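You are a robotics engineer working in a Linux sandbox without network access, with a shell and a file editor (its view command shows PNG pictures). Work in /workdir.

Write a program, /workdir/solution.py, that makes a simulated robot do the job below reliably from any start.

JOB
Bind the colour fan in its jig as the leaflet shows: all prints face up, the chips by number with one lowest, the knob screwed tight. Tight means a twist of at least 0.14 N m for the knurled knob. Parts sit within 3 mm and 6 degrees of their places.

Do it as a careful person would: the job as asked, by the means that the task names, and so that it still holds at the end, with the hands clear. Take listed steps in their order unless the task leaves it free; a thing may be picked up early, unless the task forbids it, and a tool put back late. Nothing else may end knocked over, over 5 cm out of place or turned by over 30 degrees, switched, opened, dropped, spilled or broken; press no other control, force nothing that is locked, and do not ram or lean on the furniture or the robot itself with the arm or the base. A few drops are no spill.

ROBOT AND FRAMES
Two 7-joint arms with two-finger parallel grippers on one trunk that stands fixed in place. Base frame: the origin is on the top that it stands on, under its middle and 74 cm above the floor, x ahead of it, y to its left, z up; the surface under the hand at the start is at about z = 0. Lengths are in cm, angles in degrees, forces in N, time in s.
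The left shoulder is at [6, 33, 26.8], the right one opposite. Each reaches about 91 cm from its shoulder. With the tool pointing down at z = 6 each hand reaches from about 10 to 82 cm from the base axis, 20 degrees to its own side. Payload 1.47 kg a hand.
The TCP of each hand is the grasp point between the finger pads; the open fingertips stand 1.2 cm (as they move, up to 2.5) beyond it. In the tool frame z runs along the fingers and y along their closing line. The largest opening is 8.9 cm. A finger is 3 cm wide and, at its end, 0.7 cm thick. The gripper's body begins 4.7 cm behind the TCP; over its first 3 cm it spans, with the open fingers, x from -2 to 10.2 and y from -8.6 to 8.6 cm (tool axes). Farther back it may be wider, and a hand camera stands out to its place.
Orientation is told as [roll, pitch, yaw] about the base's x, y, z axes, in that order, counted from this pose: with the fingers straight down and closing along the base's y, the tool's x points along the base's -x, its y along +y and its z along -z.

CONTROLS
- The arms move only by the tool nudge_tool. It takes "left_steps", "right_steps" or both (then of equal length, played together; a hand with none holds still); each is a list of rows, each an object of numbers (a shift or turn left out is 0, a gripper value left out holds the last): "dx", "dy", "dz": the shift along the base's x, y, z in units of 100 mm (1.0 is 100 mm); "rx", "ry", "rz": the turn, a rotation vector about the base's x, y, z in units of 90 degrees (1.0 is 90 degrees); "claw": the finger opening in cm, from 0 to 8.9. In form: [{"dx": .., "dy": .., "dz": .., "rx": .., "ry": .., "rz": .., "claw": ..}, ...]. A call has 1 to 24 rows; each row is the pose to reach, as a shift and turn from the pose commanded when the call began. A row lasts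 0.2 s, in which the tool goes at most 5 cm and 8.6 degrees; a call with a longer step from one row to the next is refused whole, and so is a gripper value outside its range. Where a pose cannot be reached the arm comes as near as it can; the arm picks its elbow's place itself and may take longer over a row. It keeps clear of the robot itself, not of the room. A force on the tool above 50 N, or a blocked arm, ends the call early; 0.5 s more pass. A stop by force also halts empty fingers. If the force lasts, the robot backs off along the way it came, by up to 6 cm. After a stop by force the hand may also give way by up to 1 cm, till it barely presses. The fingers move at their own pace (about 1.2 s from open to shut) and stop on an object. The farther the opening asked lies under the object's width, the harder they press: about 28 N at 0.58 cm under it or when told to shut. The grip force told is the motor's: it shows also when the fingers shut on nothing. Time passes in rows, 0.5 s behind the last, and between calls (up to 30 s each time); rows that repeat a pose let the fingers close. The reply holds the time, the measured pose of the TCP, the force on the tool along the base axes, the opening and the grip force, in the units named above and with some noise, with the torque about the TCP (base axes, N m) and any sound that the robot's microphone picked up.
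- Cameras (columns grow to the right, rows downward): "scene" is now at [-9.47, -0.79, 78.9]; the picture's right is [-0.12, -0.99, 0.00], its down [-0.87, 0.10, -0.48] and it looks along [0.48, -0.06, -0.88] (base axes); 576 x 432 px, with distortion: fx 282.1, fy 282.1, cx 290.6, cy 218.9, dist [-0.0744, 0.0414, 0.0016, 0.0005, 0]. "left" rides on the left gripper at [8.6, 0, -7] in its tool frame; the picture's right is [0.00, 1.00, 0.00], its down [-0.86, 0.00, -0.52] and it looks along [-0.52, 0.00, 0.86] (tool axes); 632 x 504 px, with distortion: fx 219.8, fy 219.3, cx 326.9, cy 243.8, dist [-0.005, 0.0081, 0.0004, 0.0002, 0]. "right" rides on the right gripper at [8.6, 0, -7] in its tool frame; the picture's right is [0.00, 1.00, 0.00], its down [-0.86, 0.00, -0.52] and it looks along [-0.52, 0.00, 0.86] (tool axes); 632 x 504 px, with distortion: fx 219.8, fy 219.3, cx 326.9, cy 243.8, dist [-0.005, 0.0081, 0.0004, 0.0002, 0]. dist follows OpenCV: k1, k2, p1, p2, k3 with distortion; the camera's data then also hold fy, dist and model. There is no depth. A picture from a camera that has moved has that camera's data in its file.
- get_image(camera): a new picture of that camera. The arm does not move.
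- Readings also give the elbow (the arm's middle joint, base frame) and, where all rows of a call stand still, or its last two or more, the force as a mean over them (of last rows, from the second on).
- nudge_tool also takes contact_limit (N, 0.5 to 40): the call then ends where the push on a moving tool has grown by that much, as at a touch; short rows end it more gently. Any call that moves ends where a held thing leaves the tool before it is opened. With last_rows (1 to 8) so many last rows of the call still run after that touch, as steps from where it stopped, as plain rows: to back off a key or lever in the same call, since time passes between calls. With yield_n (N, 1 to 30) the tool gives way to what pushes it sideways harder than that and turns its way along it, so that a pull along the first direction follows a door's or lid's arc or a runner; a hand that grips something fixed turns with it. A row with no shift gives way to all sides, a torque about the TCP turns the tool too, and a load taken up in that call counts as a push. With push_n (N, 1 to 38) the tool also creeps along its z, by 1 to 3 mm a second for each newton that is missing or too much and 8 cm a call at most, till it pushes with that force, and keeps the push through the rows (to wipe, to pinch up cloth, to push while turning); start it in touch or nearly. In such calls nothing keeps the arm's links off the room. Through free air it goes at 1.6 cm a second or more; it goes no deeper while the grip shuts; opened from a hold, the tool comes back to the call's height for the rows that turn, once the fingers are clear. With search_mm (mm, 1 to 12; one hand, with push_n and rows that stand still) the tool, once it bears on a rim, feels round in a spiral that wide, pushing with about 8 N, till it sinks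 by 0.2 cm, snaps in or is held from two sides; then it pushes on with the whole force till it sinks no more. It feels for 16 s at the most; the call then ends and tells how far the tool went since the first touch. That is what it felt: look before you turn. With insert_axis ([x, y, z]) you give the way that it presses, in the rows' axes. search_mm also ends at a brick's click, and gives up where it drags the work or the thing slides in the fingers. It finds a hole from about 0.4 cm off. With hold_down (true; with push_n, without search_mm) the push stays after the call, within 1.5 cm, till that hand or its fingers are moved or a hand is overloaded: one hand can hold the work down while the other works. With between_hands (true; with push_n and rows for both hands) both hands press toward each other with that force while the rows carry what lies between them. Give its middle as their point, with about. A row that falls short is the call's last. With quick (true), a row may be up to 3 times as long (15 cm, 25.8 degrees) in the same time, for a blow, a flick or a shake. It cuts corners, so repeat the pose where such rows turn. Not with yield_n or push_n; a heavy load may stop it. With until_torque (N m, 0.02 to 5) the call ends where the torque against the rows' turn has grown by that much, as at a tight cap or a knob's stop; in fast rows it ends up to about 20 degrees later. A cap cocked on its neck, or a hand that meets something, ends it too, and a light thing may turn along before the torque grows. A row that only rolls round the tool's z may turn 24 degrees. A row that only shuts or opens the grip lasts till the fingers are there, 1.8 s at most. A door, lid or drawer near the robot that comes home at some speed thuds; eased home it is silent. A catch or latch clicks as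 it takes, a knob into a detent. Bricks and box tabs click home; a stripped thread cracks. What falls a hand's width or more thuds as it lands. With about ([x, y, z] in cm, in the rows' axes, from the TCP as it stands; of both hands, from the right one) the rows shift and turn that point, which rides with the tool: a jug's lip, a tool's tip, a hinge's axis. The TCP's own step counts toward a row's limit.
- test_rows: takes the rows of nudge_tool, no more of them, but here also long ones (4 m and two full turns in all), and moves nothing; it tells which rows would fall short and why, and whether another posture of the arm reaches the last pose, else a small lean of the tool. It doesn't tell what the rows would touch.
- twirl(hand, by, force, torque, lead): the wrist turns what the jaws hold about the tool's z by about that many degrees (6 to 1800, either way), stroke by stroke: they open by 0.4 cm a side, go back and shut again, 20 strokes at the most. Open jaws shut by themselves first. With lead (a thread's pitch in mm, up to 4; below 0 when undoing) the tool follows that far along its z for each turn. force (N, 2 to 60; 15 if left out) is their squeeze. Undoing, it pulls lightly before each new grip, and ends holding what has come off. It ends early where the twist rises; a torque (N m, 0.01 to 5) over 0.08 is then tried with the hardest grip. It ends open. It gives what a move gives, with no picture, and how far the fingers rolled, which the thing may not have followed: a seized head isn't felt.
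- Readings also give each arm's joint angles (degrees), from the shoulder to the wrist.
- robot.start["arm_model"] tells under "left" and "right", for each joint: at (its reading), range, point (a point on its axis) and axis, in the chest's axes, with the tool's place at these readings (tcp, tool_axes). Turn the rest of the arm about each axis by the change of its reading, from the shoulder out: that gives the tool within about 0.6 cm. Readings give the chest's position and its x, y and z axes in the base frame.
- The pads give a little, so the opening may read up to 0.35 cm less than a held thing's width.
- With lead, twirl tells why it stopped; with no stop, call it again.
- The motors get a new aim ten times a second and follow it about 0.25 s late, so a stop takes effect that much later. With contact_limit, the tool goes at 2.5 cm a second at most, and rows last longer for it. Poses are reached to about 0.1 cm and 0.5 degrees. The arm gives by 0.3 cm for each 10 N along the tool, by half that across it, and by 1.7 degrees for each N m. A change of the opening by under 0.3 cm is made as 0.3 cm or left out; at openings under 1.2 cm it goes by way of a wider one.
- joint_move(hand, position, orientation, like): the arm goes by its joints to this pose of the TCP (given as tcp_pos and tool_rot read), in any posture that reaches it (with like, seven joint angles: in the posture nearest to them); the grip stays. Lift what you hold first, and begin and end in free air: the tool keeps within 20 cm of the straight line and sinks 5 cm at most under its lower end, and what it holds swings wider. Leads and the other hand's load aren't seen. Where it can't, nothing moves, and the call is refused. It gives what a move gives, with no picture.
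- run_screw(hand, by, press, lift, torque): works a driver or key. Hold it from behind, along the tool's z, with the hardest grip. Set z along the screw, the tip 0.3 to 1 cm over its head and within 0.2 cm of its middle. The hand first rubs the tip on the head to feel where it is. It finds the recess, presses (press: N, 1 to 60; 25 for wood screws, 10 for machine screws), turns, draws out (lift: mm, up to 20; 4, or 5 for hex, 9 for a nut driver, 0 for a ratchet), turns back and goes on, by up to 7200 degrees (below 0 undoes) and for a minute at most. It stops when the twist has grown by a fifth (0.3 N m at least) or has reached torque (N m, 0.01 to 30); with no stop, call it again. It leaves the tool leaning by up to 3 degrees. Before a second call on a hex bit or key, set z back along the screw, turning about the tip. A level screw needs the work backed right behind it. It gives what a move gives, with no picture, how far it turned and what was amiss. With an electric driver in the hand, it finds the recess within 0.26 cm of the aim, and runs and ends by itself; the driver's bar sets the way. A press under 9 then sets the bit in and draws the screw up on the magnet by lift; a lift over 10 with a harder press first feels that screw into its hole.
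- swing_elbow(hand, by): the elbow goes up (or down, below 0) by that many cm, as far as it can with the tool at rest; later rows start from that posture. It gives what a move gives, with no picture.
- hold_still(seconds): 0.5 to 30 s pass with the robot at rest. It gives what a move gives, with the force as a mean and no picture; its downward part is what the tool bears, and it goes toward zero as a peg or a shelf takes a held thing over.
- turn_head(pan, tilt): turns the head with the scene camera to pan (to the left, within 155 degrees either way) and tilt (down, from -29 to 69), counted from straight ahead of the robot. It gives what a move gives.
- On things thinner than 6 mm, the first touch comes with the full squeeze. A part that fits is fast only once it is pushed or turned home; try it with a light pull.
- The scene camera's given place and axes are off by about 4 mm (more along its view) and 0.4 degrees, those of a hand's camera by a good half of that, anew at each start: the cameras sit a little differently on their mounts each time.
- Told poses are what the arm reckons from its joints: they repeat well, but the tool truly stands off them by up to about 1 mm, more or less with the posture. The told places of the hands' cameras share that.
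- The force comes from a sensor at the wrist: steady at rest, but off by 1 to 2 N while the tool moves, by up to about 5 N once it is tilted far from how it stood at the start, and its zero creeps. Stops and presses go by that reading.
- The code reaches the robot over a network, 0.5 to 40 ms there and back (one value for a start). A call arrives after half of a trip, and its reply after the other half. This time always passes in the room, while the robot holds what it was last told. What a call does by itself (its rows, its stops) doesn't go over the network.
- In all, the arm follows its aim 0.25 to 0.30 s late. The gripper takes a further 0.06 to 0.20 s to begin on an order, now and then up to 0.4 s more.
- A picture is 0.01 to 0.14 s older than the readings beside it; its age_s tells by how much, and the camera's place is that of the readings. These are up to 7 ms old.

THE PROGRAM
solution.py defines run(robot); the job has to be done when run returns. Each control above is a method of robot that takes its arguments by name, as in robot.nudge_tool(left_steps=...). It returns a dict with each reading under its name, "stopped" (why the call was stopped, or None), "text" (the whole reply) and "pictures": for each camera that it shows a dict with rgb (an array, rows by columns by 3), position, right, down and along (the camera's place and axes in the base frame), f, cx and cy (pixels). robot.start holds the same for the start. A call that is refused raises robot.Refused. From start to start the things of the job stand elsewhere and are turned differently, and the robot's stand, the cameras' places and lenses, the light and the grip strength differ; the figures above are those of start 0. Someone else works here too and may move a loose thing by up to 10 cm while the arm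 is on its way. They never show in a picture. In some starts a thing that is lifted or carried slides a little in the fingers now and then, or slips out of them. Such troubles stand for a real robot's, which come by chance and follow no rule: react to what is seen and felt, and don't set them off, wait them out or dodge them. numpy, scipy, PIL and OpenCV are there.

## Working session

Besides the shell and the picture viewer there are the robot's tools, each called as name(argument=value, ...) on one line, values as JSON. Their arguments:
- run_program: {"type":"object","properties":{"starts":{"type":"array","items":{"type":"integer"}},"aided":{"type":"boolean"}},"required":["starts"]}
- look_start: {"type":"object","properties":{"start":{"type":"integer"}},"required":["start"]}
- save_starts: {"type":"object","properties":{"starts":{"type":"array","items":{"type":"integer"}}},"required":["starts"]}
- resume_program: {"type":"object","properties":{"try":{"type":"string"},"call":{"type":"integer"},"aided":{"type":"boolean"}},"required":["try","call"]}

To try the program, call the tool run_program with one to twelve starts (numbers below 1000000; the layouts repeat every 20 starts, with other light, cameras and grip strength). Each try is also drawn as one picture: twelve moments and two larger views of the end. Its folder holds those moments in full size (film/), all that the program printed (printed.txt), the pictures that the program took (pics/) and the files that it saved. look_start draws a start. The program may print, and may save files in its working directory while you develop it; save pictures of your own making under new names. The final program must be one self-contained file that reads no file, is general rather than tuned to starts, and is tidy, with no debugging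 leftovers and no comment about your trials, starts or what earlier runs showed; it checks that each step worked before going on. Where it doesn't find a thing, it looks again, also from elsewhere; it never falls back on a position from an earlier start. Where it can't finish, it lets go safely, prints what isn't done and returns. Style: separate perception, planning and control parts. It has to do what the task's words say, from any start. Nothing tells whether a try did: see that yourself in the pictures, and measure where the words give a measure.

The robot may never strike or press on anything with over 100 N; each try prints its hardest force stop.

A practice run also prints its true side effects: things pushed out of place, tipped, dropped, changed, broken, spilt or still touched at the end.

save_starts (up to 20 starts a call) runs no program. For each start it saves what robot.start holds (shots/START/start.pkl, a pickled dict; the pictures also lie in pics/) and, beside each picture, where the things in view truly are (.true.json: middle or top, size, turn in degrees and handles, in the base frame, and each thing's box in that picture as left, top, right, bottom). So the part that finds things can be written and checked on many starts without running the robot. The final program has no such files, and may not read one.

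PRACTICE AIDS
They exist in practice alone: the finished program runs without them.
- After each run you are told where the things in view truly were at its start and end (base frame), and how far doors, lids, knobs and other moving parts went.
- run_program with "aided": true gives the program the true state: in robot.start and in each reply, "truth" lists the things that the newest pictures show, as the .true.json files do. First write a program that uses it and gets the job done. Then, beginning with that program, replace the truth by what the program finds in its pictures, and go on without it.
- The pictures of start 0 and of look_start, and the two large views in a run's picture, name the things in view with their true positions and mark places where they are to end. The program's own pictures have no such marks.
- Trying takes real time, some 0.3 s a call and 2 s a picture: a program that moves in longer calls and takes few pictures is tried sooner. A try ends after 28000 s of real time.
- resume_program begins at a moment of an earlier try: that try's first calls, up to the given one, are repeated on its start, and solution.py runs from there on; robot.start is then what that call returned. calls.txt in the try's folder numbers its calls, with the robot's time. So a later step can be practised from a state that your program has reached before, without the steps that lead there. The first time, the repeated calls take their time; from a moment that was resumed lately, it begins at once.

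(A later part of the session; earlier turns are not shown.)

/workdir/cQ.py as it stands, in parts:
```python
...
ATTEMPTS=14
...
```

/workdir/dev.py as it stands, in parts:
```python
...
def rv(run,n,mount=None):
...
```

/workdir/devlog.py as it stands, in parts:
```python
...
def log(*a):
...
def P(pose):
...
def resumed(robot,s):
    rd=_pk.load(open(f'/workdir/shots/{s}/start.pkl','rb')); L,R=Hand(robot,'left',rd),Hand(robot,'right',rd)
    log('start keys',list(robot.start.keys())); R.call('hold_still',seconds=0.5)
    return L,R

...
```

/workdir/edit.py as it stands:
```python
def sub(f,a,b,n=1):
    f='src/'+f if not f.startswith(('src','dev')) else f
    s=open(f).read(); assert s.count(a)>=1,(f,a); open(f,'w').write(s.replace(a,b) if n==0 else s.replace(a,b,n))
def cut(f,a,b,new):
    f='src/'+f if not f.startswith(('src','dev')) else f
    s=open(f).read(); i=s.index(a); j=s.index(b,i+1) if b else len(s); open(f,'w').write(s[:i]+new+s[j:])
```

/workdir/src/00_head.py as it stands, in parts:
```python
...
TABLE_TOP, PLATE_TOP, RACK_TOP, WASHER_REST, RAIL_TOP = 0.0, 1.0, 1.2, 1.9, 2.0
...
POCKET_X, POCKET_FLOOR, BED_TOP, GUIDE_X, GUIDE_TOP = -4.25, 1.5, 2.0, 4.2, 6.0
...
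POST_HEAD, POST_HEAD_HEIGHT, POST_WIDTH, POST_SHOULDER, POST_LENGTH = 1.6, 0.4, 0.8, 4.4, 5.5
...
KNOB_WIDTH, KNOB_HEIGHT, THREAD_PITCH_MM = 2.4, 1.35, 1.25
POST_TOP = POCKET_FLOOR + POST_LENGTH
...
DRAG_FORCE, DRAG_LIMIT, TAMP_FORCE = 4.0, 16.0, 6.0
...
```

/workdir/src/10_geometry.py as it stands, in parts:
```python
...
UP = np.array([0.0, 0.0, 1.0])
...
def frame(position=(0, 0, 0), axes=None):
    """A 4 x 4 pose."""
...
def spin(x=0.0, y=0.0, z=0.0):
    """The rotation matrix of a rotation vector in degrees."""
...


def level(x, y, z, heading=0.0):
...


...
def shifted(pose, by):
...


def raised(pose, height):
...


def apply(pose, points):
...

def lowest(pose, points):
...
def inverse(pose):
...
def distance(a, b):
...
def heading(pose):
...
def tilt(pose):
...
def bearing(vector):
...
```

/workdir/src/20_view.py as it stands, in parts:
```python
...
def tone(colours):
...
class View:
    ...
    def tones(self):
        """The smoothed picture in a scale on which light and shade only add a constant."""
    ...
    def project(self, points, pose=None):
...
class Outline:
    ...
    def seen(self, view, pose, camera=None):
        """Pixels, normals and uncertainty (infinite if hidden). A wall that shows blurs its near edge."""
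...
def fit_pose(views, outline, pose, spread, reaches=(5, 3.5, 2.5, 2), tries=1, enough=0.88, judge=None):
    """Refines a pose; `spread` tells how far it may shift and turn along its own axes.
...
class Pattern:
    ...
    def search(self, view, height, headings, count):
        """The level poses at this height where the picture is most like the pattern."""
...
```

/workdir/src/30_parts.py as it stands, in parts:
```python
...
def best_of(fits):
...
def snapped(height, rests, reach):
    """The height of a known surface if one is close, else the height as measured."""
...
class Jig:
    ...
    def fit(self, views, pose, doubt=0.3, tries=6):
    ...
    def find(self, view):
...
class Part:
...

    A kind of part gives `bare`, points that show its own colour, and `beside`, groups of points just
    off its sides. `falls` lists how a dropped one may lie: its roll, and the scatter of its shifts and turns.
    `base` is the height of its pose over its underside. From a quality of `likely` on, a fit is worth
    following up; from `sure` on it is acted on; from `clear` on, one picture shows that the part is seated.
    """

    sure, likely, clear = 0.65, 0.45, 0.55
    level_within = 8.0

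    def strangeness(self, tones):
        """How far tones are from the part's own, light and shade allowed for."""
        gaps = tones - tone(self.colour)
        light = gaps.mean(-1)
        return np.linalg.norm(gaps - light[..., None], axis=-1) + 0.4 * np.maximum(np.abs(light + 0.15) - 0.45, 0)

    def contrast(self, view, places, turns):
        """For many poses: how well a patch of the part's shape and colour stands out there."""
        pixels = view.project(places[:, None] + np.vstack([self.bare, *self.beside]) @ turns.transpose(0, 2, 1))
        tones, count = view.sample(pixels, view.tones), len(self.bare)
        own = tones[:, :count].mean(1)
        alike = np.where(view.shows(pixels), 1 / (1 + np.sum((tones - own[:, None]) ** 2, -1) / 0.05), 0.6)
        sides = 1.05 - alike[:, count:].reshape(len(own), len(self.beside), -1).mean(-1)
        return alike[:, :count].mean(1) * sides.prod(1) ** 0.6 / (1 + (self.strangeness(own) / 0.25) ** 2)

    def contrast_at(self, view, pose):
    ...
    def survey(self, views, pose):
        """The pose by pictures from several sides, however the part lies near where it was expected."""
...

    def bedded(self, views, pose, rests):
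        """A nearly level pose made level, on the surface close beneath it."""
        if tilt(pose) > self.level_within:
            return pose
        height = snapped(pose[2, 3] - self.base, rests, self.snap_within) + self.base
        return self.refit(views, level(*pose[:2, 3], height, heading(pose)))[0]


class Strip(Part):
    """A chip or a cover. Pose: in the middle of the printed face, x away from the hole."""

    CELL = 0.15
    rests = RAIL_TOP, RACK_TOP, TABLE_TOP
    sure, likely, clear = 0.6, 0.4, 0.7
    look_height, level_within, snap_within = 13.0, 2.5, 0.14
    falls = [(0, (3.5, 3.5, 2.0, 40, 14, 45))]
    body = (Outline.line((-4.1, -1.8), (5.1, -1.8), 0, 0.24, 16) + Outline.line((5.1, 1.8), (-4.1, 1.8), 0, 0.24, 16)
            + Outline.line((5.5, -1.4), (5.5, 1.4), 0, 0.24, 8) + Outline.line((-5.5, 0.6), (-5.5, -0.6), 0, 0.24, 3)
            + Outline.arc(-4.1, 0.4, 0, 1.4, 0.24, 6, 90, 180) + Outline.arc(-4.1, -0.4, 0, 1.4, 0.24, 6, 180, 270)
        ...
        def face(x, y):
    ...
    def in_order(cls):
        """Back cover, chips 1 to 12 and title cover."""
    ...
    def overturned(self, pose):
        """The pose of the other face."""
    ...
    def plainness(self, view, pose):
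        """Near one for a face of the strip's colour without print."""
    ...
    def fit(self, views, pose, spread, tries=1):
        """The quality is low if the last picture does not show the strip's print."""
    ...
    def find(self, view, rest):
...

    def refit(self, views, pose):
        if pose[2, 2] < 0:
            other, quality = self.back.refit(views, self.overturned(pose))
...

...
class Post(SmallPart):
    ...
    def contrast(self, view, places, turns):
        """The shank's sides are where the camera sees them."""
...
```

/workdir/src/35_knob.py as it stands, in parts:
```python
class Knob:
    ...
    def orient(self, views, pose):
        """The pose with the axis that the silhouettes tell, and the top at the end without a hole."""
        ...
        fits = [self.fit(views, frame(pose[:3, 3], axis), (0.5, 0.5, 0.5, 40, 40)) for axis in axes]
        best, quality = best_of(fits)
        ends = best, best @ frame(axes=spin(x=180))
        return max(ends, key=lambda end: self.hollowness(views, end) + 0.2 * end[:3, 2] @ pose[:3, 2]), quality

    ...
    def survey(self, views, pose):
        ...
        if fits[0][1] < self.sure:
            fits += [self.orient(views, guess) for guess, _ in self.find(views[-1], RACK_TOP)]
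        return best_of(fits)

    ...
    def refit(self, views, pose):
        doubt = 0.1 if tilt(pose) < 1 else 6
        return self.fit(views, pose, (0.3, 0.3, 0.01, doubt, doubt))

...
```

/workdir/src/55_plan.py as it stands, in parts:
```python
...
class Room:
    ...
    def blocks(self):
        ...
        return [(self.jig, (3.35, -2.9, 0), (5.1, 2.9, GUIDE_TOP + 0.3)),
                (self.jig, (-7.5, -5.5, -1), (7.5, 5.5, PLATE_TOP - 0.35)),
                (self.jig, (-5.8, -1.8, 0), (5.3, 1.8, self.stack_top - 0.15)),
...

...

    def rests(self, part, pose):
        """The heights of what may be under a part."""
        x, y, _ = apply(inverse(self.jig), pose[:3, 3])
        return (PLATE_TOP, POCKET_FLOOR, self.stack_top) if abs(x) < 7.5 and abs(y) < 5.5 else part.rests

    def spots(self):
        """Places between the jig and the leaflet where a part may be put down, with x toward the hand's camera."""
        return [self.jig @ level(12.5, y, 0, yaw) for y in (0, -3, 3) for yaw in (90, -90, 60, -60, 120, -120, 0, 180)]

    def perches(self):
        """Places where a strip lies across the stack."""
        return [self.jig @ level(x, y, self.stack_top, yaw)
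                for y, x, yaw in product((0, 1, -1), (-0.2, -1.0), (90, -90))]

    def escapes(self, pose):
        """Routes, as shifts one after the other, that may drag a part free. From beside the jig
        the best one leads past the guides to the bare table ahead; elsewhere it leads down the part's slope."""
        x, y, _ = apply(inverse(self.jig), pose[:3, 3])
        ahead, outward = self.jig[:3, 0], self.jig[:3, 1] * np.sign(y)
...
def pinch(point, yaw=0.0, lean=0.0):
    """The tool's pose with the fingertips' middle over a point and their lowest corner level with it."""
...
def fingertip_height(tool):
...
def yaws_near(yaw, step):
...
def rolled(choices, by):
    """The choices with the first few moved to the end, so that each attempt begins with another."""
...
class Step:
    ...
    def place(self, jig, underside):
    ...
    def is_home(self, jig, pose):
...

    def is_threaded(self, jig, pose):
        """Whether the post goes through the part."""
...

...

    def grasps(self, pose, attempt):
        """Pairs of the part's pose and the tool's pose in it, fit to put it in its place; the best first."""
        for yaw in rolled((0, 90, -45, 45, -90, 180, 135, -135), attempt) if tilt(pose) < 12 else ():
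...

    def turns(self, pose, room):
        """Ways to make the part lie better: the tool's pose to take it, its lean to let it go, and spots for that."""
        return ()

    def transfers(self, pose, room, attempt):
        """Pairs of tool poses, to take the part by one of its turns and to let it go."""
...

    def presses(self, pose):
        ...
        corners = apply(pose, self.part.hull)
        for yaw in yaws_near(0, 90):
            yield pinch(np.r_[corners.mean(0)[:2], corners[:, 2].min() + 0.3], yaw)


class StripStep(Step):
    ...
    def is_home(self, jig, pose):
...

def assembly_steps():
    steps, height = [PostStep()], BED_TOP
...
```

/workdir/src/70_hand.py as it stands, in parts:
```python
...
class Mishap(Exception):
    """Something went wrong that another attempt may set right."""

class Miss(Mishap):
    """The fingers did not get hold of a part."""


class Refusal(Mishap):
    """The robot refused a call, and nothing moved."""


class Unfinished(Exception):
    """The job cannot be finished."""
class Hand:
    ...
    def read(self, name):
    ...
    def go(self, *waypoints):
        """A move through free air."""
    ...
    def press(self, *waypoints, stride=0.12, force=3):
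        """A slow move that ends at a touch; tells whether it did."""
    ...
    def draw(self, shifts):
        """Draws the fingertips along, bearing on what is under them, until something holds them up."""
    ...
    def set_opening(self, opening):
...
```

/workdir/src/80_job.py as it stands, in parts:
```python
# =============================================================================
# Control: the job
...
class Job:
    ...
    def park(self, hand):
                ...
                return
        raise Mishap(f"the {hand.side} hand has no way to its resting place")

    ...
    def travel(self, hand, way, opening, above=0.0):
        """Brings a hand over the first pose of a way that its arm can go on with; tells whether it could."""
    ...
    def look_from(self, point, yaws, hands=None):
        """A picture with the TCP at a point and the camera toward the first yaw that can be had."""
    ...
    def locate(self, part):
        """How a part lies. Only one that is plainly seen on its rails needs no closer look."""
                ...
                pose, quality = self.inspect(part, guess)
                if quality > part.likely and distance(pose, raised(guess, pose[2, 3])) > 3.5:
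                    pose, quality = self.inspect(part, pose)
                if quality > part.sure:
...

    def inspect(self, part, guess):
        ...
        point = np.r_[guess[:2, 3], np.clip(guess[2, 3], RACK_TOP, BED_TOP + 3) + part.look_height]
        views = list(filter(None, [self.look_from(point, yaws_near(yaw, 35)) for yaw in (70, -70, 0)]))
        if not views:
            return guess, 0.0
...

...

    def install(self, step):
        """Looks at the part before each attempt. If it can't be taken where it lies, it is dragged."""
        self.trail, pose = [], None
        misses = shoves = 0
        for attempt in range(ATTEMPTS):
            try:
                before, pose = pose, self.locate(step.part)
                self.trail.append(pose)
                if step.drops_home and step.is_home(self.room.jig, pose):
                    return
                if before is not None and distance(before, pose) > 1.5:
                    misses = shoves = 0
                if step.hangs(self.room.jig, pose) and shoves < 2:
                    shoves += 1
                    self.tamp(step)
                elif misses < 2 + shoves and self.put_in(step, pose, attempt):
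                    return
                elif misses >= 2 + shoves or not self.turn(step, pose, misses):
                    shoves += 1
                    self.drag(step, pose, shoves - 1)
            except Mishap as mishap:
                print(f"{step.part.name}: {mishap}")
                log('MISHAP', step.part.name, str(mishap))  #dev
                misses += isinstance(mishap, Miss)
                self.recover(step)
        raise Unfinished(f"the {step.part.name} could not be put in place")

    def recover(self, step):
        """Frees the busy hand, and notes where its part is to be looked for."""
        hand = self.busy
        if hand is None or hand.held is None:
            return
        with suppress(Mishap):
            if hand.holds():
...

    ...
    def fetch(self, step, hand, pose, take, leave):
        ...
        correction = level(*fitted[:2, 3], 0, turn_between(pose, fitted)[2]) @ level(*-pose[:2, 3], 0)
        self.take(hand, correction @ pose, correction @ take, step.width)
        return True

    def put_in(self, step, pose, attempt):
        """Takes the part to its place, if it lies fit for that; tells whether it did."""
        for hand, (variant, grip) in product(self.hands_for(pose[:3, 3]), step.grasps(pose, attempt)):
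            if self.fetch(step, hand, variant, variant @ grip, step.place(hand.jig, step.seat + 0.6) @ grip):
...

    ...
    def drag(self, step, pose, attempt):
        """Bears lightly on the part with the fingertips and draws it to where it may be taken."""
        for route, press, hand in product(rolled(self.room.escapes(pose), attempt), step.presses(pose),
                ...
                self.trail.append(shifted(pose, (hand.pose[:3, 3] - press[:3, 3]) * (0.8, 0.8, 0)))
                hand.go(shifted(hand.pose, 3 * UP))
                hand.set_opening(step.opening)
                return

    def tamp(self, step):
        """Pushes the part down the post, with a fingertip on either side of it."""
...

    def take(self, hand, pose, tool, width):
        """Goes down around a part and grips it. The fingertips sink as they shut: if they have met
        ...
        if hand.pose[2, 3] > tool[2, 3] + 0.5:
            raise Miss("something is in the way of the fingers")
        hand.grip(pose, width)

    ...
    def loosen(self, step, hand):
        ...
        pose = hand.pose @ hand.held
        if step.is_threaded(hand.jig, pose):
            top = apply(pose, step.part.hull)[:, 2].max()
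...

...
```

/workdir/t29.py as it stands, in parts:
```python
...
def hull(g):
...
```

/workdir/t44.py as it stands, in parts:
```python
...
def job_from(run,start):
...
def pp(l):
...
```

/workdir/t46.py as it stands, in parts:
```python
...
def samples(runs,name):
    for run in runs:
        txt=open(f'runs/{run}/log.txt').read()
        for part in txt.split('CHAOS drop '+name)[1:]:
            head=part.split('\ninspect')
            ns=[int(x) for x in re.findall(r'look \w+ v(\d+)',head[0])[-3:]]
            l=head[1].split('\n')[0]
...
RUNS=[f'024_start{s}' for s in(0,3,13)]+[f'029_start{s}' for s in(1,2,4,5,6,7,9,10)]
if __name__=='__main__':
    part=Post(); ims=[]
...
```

```bash
cd /workdir; python3 - <<'E'
from edit import *
# ---- planning
sub('55_plan.py','(self.jig, (-7.5, -5.5, -1), (7.5, 5.5, PLATE_TOP - 0.35))','(self.jig, (-7.6, -5.6, -1), (7.6, 5.6, PLATE_TOP - 0.35))')
cut('55_plan.py','    def rests(self, part, pose):','    def spots(self):','''    def rests(self, part, pose):
        """The heights of what may be under a part."""
        x, y, _ = apply(inverse(self.jig), pose[:3, 3])
        if np.hypot(x - POCKET_X, y) < 0.5:
            return POCKET_FLOOR, self.stack_top
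        return (PLATE_TOP, self.stack_top) if abs(x) < 7.5 and abs(y) < 5.5 else part.rests

    def is_crowded(self, pose):
        """Whether a part lies on the jig's plate or in the lane between that and a rack."""
        x, y, _ = apply(inverse(self.jig), pose[:3, 3])
        return abs(x) < 9 and 1.8 < abs(y) < 10.5

    def front(self, pose):
        """The bearing from which the stack does not hide a part."""
        y = apply(inverse(self.jig), pose[:3, 3])[1]
        return heading(self.jig) + 90 * np.sign(y) if self.is_crowded(pose) else 0.0

''')
cut('55_plan.py','    def is_threaded(self, jig, pose):','    def transfers(','''    def is_on_post(self, jig, pose):
        x, y, z = apply(inverse(jig) @ pose, self.eye)
        return np.hypot(x - POCKET_X, y) < 0.45 and z < POST_TOP - 0.2

    def hangs(self, jig, pose):
        """Whether the part has stuck on its way down the post."""
        return self.drops_home and self.is_on_post(jig, pose) and tilt(pose) < 45

    def width_in(self, tool, pose):
        """How wide the part is between the fingers."""
        return self.width

    def grasps(self, pose, room, attempt):
        """Pairs of the part's pose and the tool's pose in it, fit to put it in its place; the best first."""
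        for yaw in rolled((0, 45, -45, 90, -90, 180, 135, -135), attempt) if tilt(pose) < 12 else ():
            yield level(*pose[:3, 3], room.front(pose) + yaw), pinch((0, 0, self.reach - self.part.base))

    def turns(self, pose, room):
        """Ways to make the part lie better: the tool's pose to take it, its lean to let it go, and spots for that.

        A round part is taken to a free spot, near the pads' edge if need be. In a lane they keep close to the plate.
        """
        underside = lowest(pose, self.part.hull)
        yaws = yaws_near(room.front(pose), 45) if abs(pose[2, 2]) > 0.9 else yaws_near(bearing(pose[:3, 2]), 180)
        asides = (-0.9, -0.45, 0, 0.45, 0.9) if underside < PLATE_TOP / 2 else (0, 0.45, 0.9)
        for yaw, aside in product(yaws, asides):
            outward = np.sign(np.cos(np.radians(yaw - room.front(pose))))
            tips = np.r_[pose[:2, 3], underside + self.reach] + spin(z=yaw) @ (aside * outward, 0, 0)
            yield pinch(tips, yaw), 0, room.spots()

''')
sub('55_plan.py','''        for yaw in yaws_near(0, 90):
            yield pinch(np.r_[corners.mean(0)[:2], corners[:, 2].min() + 0.3], yaw)
''','''        for aside, yaw in product((0, 0.9), yaws_near(0, 90)):
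            yield pinch(np.r_[corners.mean(0)[:2], corners[:, 2].min() + 0.3] + spin(z=yaw) @ (aside, 0, 0), yaw)
''')
sub('55_plan.py','''    def grasps(self, pose, attempt):
        if pose[2, 2] > 0:''','''    def grasps(self, pose, room, attempt):
        if pose[2, 2] > 0:''')
sub('55_plan.py','''    def grasps(self, pose, attempt):
        yaws = rolled(yaws_near(wrapped''','''    def is_on_post(self, jig, pose):
        return False

    def grasps(self, pose, room, attempt):
        yaws = rolled(yaws_near(wrapped''')
cut('55_plan.py','''    def turns(self, pose, room):
        """The hand takes the knob''','def assembly_steps','''    def width_in(self, tool, pose):
        return KNOB_HEIGHT if abs(tool[:3, 1] @ pose[:3, 2]) > 0.7 else KNOB_WIDTH

    def turns(self, pose, room):
        """The hand takes the knob leaning one way and lets it go leaning the other; it then tips onto
        the nearest face. One that lies upside down comes to lie on its side first. From beside the jig
        it is moved to a free spot before that, if it stands on its rim by the top of its faces."""
        slope, axis = tilt(pose), bearing(pose[:3, 2])
        if slope > 12 and not room.is_crowded(pose):
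            lean, aside = (22, -0.2) if slope > 135 else (12, 0.95)
            for yaw in yaws_near(0, 30) if slope > 168 else [axis]:
                tips = np.r_[pose[:2, 3], lowest(pose, self.part.hull) + 0.15] + spin(z=yaw) @ (aside, 0, 0)
                yield pinch(tips, yaw, lean), max(lean - slope, -58), room.spots()
        for yaw in (axis + 90, axis - 90) if abs(slope - 90) < 15 else ():
            yield pinch(pose[:3, 3] + 0.2 * UP, yaw), 0, [spot @ level(0, 0, 0, 90) for spot in room.spots()]
        yield from super().turns(pose, room)


''')
# ---- control
cut('70_hand.py','class Miss(Mishap):','class Refusal','')
sub('70_hand.py','raise Miss(','raise Mishap(')
sub('80_job.py','raise Miss(','raise Mishap(')
cut('80_job.py','    def install(self, step):','    def recover(','''    def install(self, step):
        """Looks at the part before each attempt. As long as it stays where it is, each begins with other means."""
        self.trail, pose, tried = [], None, []
        for _ in range(ATTEMPTS):
            try:
                before, pose = pose, self.locate(step.part)
                self.trail.append(pose)
                if step.drops_home and step.is_home(self.room.jig, pose):
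                    return
                if before is not None and (distance(before, pose) > 1.5 or abs(tilt(before) - tilt(pose)) > 30):
                    tried = []
                free = not step.is_on_post(self.room.jig, pose)
                for means in rolled([self.tamp, self.put_in] + [self.turn, self.drag] * free, len(tried)):
                    tried.append(means)
                    if means(step, pose, tried.count(means) - 1):
                        break
                    tried.pop()
                if tried[-1:] == [self.put_in] == [means]:
                    return
            except Mishap as mishap:
                print(f"{step.part.name}: {mishap}")
                log('MISHAP', step.part.name, str(mishap))  #dev
                self.recover(step)
        raise Unfinished(f"the {step.part.name} could not be put in place")

''')
cut('80_job.py','    def install(self, step):','    def recover(','''    def install(self, step):
        """Looks at the part before each attempt, and handles it until it lies in its place."""
        self.trail, pose, tried = [], None, []
        for _ in range(ATTEMPTS):
            try:
                before, pose = pose, self.locate(step.part)
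                self.trail.append(pose)
                if before is not None and (distance(before, pose) > 1.5 or abs(tilt(before) - tilt(pose)) > 30):
                    tried = []
                if step.drops_home and step.is_home(self.room.jig, pose) or self.handle(step, pose, tried):
                    return
            except Mishap as mishap:
                print(f"{step.part.name}: {mishap}")
                log('MISHAP', step.part.name, str(mishap))  #dev
                self.recover(step)
        raise Unfinished(f"the {step.part.name} could not be put in place")

    def handle(self, step, pose, tried):
        """Uses the first means that fits, and tells whether that has put the part in its place.

        `tried` lists the means used since the part last moved; the more they are, the later one is begun with.
        """
        choices = [self.tamp, self.put_in]
        if not step.is_on_post(self.room.jig, pose):
            choices += [self.turn, self.drag]
        for means in rolled(choices, len(tried)):
            tried.append(means)
            if means(step, pose, tried.count(means) - 1):
                return means == self.put_in
            tried.pop()
        raise Mishap("the hands cannot get at it")

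''')
sub('80_job.py','step.grasps(pose, attempt)','step.grasps(pose, self.room, attempt)')
sub('80_job.py','correction @ take, step.width)','correction @ take, step.width_in(take, pose))')
sub('80_job.py','''draws it to where it may be taken."""''','''draws it to where it may be taken; tells whether it did."""''')
sub('80_job.py','''                hand.go(shifted(hand.pose, 3 * UP))
                hand.set_opening(step.opening)
                return
''','''                hand.go(shifted(hand.pose, 3 * UP))
                hand.set_opening(step.opening)
                return True
        return False
''')
cut('80_job.py','    def tamp(self, step):','    def take(','''    def tamp(self, step, pose, attempt):
        """Pushes a part that hangs on the post down, with a fingertip on either side; tells whether it did."""
        if not step.hangs(self.room.jig, pose):
            return False
        for hand, yaw in product((self.right, self.left), rolled((0, 180), attempt)):
            low = hand.jig @ pinch((POCKET_X, 0, step.seat + step.part.base), yaw)
            above = shifted(low, UP * (POST_TOP + 1 - fingertip_height(low)))
            if self.travel(hand, [above], POST_WIDTH + 0.7):
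                log('tamp', hand.side, low)  #dev
                hand.press(low, stride=0.25, force=TAMP_FORCE)
                self.trail.append(step.place(hand.jig, step.seat))
                hand.go(above)
                hand.set_opening(step.opening)
                return True
        return False

''')
sub('80_job.py','if step.is_threaded(hand.jig, pose):','if step.drops_home and step.is_on_post(hand.jig, pose):')
sub('80_job.py','''                if quality > part.likely and distance(pose, raised(guess, pose[2, 3])) > 3.5:
''','''                aside = distance(pose, raised(guess, pose[2, 3])) > 3.5
                if quality > 0.7 * part.likely and (aside or self.room.front(pose) != self.room.front(guess)):
''')
sub('80_job.py','''        views = list(filter(None, [self.look_from(point, yaws_near(yaw, 35)) for yaw in (70, -70, 0)]))
''','''        front = self.room.front(guess)
        views = list(filter(None, [self.look_from(point, yaws_near(front + yaw, 35)) for yaw in (70, -70, 0)]))
''')
# ---- perception
cut('30_parts.py','    def bedded(self, views, pose, rests):','class Strip(','''    def bedded(self, views, pose, rests):
        """A nearly level pose made level, on the surface close beneath it."""
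        if tilt(pose) > 10 or np.ptp(apply(pose, self.hull[self.hull[:, 2] < 0.01 - self.base])[:, 2]) > 0.45:
            return pose
        height = snapped(pose[2, 3] - self.base, rests, self.snap_within) + self.base
        return self.refit(views, level(*pose[:2, 3], height, heading(pose)))[0]


''')
sub('30_parts.py','''    level_within = 8.0
''','')
sub('30_parts.py','look_height, level_within, snap_within = 13.0, 2.5, 0.14','look_height, snap_within = 13.0, 0.16')
sub('30_parts.py','''    def refit(self, views, pose):
        if pose[2, 2] < 0:''','''    def bedded(self, views, pose, rests):
        if pose[2, 2] < 0:
            return self.overturned(self.back.bedded(views, self.overturned(pose), rests))
        return super().bedded(views, pose, rests)

    def refit(self, views, pose):
        if pose[2, 2] < 0:''')
sub('35_knob.py','''        best, quality = best_of(fits)
''','''        flat, flat_quality = self.fit(views, frame(pose[:3, 3]), (0.5, 0.5, 0.5, 0.1, 0.1))
        best, quality = best_of(fits)
        if flat_quality > quality - 0.055:
            best = flat
''')
sub('35_knob.py','''            fits += [self.orient(views, guess) for guess, _ in self.find(views[-1], RACK_TOP)]''',
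'''            fits += [self.orient(views, guess) for view in views for guess, _ in self.find(view, RACK_TOP)]''')
cut('35_knob.py','    def bedded(','    def refit(','''    def bedded(self, views, pose, rests):
        """A pose set on the surface close beneath it."""
        underside = lowest(pose, self.hull)
        return shifted(pose, UP * (snapped(underside, rests, 0.5) - underside))

''')
sub('35_knob.py','doubt = 0.1 if tilt(pose) < 1 else 6','doubt = 0.1 if abs(pose[2, 2]) > 0.999 else 6')
E
python3 - <<'E'
import os; os.chdir('/workdir')
from t46 import *
L=open('runs/030_start0/log.txt').read().split('========= chip 2\n')[1].split('=========')[0].split('\n')
ns=[];ims=[]; st=Strip.in_order()[2]
for l in L:
    m=re.search(r'look \w+ v(\d+)',l)
    if m: ns.append(int(m[1]))
    if l.startswith('inspect') and float(l.split()[-1])>0.2 and len(ims)<6:
        pose=pp(l[l.index('->'):]); views=[rv('030_start0',n) for n in ns[-3:]]
        b=st.overturned(pose); b=level(*b[:2,3],0.24,heading(b))
        f,q=fit_pose(views,st.back.outline,b,(0.2,0.2,0,0,0,2))
        print(l[-50:],'edge %.2f'%q,'plain',np.round([st.back.plainness(v,f) for v in views],2),'contrast',np.round([st.contrast_at(v,f) for v in views],2))
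        for v in views: ims.append(cv2.resize(draw(v,[st.back.outline.seen(v,f)[0]],1.5,crop=(110,80),at=v.project(pose[:3,3])),(330,240)))
cv2.imwrite('a.png',np.vstack([np.hstack(ims[i:i+3]) for i in range(0,len(ims),3)]))
E
```

```text
 90.3) -> (43.52 -6.89 0.03 | 175.5 0.5 90.2) 0.22 edge 1.00 plain [0.55 0.67 0.12] contrast [0.41 0.37 0.31]
 0.3) -> (43.54 -6.92 0.07 | 174.1 -0.5 89.9) 0.29 edge 0.97 plain [0.62 0.55 0.42] contrast [0.45 0.32 0.35]
```

View /workdir/a.png

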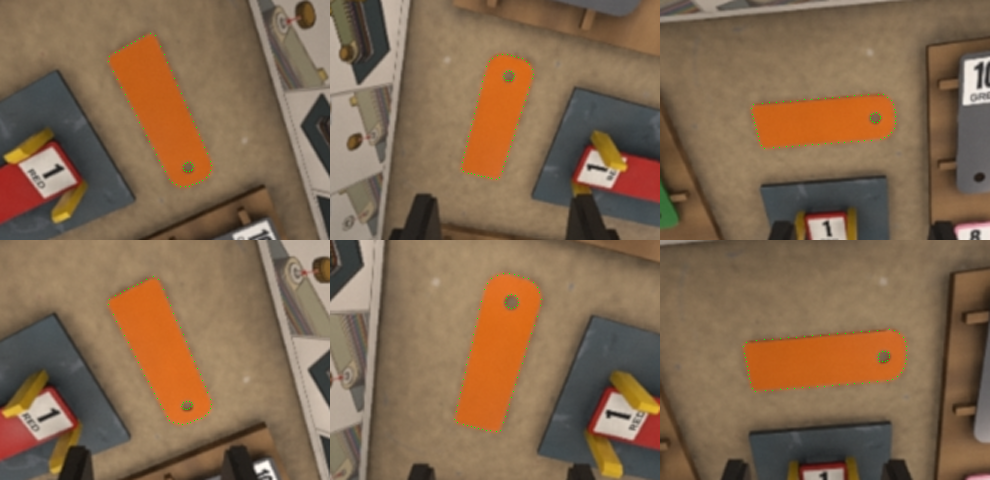

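```bash
cd /workdir; python3 - <<'E'
from edit import *
cut('30_parts.py','    def strangeness(self, tones):','    def contrast(','''    def strangeness(self, tones):
        """How far tones are from the part's own, with or without gleam, light and shade allowed for."""
        own = np.array(self.colour, float)
        gaps = tones[..., None, :] - tone([own, own - min(35, 0.3 * np.ptp(own))])
        light = gaps.mean(-1)
        hue = np.linalg.norm(gaps - light[..., None], axis=-1)
        return (hue + 0.4 * np.maximum(np.abs(light + 0.15) - 0.45, 0)).min(-1)

''')
E
cat > t47.py <<'E'
from t46 import *
from t44 import job_from
# re-run the inspections of a step offline
def inspections(run,name):
    L=open(f'runs/{run}/log.txt').read().split(f'========= {name}\n')[1].split('=========')[0].split('\n'); ns=[]
    for l in L:
        m=re.search(r'look \w+ v(\d+)',l)
        if m: ns.append(int(m[1]))
        if l.startswith('inspect'): yield [rv(run,n) for n in ns[-3:]],pp(l[l.index('('):]),pp(l[l.index('->'):]),float(l.split()[-1]),ns[-3:]
if __name__=='__main__':
    run,name,n=sys.argv[1],sys.argv[2],int(sys.argv[3]); j=job_from(run,int(run.split('start')[1]))
    step=[s for s in j.steps if s.part.name==name][0]
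    for k,(views,g,p,q,ns) in zip(range(n),inspections(run,name)):
        pose,q2=step.part.survey(views,g); b=step.part.bedded(views,pose,j.room.rests(step.part,pose))
        print(ns,'was',P(p),q,'now',P(b),'%.2f'%q2)
E
python3 t47.py 030_start0 "chip 2" 4; python3 t47.py 030_start4 "chip 2" 2;  python3 t47.py 030_start4 knob 6; python3 t47.py 030_start0 knob 2; python3 t47.py 025_start7 knob 2; python3 t47.py 025_start1 knob 3
```

```text
[32, 33, 34] was (43.52 -6.89 0.03 | 175.5 0.5 90.2) 0.22 now (43.51 -6.89 0.00 | 180.0 0.0 90.0) 1.00
[35, 36, 37] was (26.11 7.69 2.31 | 6.6 -21.4 3.4) 0.03 now (26.71 7.75 2.65 | -13.2 -10.2 2.1) 0.15
[53, 54, 55] was (43.54 -6.92 0.07 | 174.1 -0.5 89.9) 0.29 now (43.54 -6.90 0.00 | 180.0 0.0 90.0) 1.00
[56, 57, 58] was (43.50 -6.91 0.00 | 176.6 0.3 90.2) 0.51 now (43.51 -6.91 0.00 | 180.0 0.0 90.0) 0.97
[33, 34, 35] was (43.68 -6.01 -0.08 | 176.8 -0.2 89.2) 0.99 now (43.69 -6.01 0.00 | 180.0 0.0 89.2) 0.99
[36, 37, 38] was (43.68 -6.04 -0.01 | 177.1 -0.1 89.1) 0.96 now (43.69 -6.05 0.00 | 180.0 0.0 89.0) 0.96
[220, 221, 222] was (47.56 -30.48 1.99 | -1.5 0.8 90.6) 0.82 now (47.56 -30.49 1.88 | 0.0 -0.0 -0.0) 0.82
[224, 225, 226] was (44.76 -36.79 1.89 | 0.9 0.3 0.0) 0.82 now (44.76 -36.78 1.88 | 0.0 -0.0 -0.0) 0.83
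[227, 228, 229] was (44.82 -36.73 1.96 | -1.9 1.5 -89.2) 0.83 now (44.82 -36.73 1.88 | 0.0 0.0 0.0) 0.83
[231, 232, 233] was (46.26 -36.67 1.97 | -0.6 2.2 90.3) 0.84 now (46.26 -36.67 1.88 | -0.0 0.0 -0.0) 0.84
[235, 236, 237] was (30.07 -10.92 2.10 | 179.2 24.9 -89.8) 0.79 now (30.08 -10.92 1.68 | -180.0 -0.0 -0.0) 0.80
[238, 239, 240] was (30.05 -10.89 1.95 | -179.5 1.6 0.0) 0.79 now (30.05 -10.89 1.68 | -180.0 0.0 0.0) 0.79
[176, 177, 178] was (34.73 0.32 1.64 | 0.0 5.0 0.0) 0.0 now (34.73 0.32 1.88 | 0.0 0.0 0.0) 0.00
[179, 180, 181] was (46.73 -40.40 2.02 | 1.8 -0.3 89.2) 0.83 now (46.73 -40.40 1.88 | 0.0 0.0 0.0) 0.83
[72, 73, 74] was (42.48 -26.20 1.35 | 5.0 35.8 -4.2) 0.81 now (42.48 -26.20 1.21 | 5.0 35.8 -4.2) 0.81
[76, 77, 78] was (43.46 3.95 0.73 | 2.6 2.3 89.0) 0.85 now (43.47 3.95 0.68 | -0.0 0.0 -0.0) 0.85
[71, 72, 73] was (30.11 2.77 -1.69 | 0.0 5.0 0.0) 0.0 now (30.11 2.77 -1.69 | 0.0 0.0 0.0) 0.00
[80, 81, 82] was (48.45 -26.86 0.91 | -178.0 -1.6 89.2) 0.88 now (48.45 -26.86 0.68 | -180.0 0.0 0.0) 0.88
[84, 85, 86] was (38.38 3.76 1.18 | -60.5 88.0 32.3) 0.84 now (38.38 3.76 1.21 | -60.5 88.0 32.3) 0.84
```

```bash
cd /workdir && ls && cat build.sh && cat cQ.py && cat chaos.py && wc -l src/*.py
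```

```text
__pycache__
a.png
build.sh
cP.py
cQ.py
chaos.py
cl.sh
dev.py
devlog.py
digits.txt
edit.py
expA.py
expB.py
expC.py
expD.py
expE.py
expF.py
expG.py
expH.py
expI.py
explib.py
geo.py
hl.sh
kin.py
kset.py
lg.py
m0.pkl
m0b.pkl
pics
pl.sh
runs
shots
sl.sh
solution.py
src
src_bak19
src_bak25
src_bak27
sset.pkl
sset.py
st.py
start0
t1.py
t10.py
t11.py
t12.py
t13.py
t14.py
t15.py
t16.py
t17.py
t18.py
t19.py
t2.py
t20.py
t21.py
t22.py
t23.py
t24.py
t25.py
t26.py
t27.py
t28.py
t29.py
t3.py
t30.py
t31.py
t32.py
t33.py
t34.py
t35.pkl
t35.py
t36.py
t37.py
t38.py
t39.py
t4.py
t40.py
t41.py
t42.py
t43.py
t44.py
t45.py
t46.py
t47.py
t5.py
t6.py
t7.py
t8.py
t9.py
tools_montage.py
tr.py
v
v.py
vk.py
zoom.py
#!/bin/bash
# build.sh final | build.sh [extra files]
cd /workdir
if [ "$1" = final ]; then cat src/*.py | grep -v '#dev$' > solution.py
else cat src/*.py devlog.py "$@" > solution.py; fi
python3 -m py_compile solution.py
# flips, drops on the way down the post, repeated washer and knob drops; a strip that fails is skipped
CH.kinds=('washer','knob'); CH.flips={'chip 2','chip 9'}; CH.threads={'back cover','chip 1','chip 4','chip 7','chip 12'}; CH.flip=False; CH.again={'washer':1,'knob':1}; CH.near=0.75
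ATTEMPTS=14
_turns0=StripStep.turns
StripStep.turns=lambda self,pose,room:_turns0(self,self.part.overturned(pose) if CH.flip and pose[2,2]>0 else pose,room)
_put0=Job.put_in
def _put(self,step,pose,attempt):
    n=step.part.name
    CH.flip=n in CH.flips and pose[2,2]>0
    if CH.flip: return False
    if n in CH.flips: CH.flips.discard(n); log('CHAOS flipped',n)
    if n in CH.dropped and CH.again.get(n): CH.again[n]-=1; CH.dropped.discard(n)
    return _put0(self,step,pose,attempt)
Job.put_in=_put
_lower0=Job.lower
def _lower(self,step,hand,start,height):
    n=step.part.name
    if n in CH.threads:
        CH.threads.discard(n); hand.go(start)
        z=start[2,3]-CH.rng.uniform(0,min(2.5,start[2,3]-height-0.5))
        hand.press(raised(start,z)); log('CHAOS drop',n,inverse(hand.jig)@hand.pose@hand.held)
        side=hand.side; w=hand.opening
        hand.call('nudge_tool',**{side+'_steps':[{'claw':w+0.9},{}]})
        hand.call('nudge_tool',**{side+'_steps':[{'claw':max(w-0.5,0)},{}]})
        raise Mishap('THREAD')
    return _lower0(self,step,hand,start,height)
Job.lower=_lower
_guesses0=Job.guesses
def _guesses(self,part):
    t=_N[1]
    for g in _guesses0(self,part):
        if _N[1]-t>36: return
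        yield g
Job.guesses=_guesses
_inst1=Job.install
def _inst(self,step):
    try: _inst1(self,step)
    except Unfinished as e:
        print('FAILED',e); log('FAILED',str(e))
        if isinstance(step,PostStep): raise
        self.recover(step); step.seat-=step.part.base if isinstance(step,StripStep) else 0
        if isinstance(step,StripStep):
            for s in self.steps[self.done+1:]: s.seat-=step.part.base
Job.install=_inst
# ---- development only: makes parts drop ----
import json as _js
class CH:
    rng=None; plan={}; step=None; chance=1.0; kinds=('chip','cover'); dropped=set(); near=0.7
_seed=[0]
_init0=Job.__init__
def _init(self,robot):
    _init0(self,robot); CH.rng=np.random.default_rng(int(abs(self.right.pose[0,3]*1000+self.left.pose[1,3]*77))+_seed[0]); CH.job=self
Job.__init__=_init
_insert0=Job.insert
def _insert(self,step,hand):
    name=step.part.name
    if name not in CH.dropped and any(k in name for k in CH.kinds) and CH.rng.random()<CH.chance:
        CH.dropped.add(name)
        goal=step.place(hand.jig,step.entry+0.6)@inverse(hand.held)
        way=self.way(step,hand,goal); poses=path_through(hand.pose,way,3.5,8.0)
        fine=path_through(way[0],way[1:3],0.25,8.0)
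        d=np.array([np.hypot(*(p[:2,3]-goal[:2,3])) for p in fine])
        want=CH.rng.uniform(0.3,9) if CH.rng.random()<CH.near else CH.rng.uniform(0,d.max())
        k=int(np.argmin(abs(d-want))); at=fine[k]
        hand.move(way[0],*([way[1]] if d[k]<np.hypot(*(way[1][:2,3]-goal[:2,3])) else []),at)
        log('CHAOS drop',name,inverse(hand.jig)@hand.pose@hand.held)
        side=hand.side; w=hand.opening
        hand.call('nudge_tool',**{side+'_steps':[{'claw':w+0.9},{}]})
        hand.call('nudge_tool',**{side+'_steps':[{'claw':max(w-0.5,0)},{}]})
        raise Mishap('CHAOS')
    return _insert0(self,step,hand)
Job.insert=_insert
_TN=dict(zip([s.part.name for s in assembly_steps()],['binding post','back cover']+[c+' chip' for c in 'red orange yellow green teal blue purple pink brown grey silver white'.split()]+['title cover','nylon washer','knurled knob']))
_inspect0=Job.inspect
def _inspect(self,part,guess):
    r=_inspect0(self,part,guess)
    log('RESULT',part.name,inverse(self.room.jig)@r[0],r[1])
    return r
Job.inspect=_inspect
_install0=Job.install
def _install(self,step):
    n=_N[0]; t=self.readings['clock']
    import io,contextlib
    b=io.StringIO()
    try:
        with contextlib.redirect_stdout(b): _install0(self,step)
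    finally:
        L=[l.split(': ')[1][:12] for l in b.getvalue().split('\n') if l]
        if len(L)>1 or _N[0]-n>60: print(step.part.name,_N[0]-n,'calls',*L,sep='|')
Job.install=_install
_prep0=Job.prepare
def _prep(self):
    _prep0(self)
    if getattr(CH,'upto',None): self.steps=self.steps[:CH.upto]
Job.prepare=_prep
   84 src/00_head.py
  100 src/10_geometry.py
  329 src/20_view.py
  411 src/30_parts.py
  100 src/35_knob.py
   81 src/50_arm.py
  334 src/55_plan.py
  133 src/70_hand.py
  415 src/80_job.py
 1987 total
```

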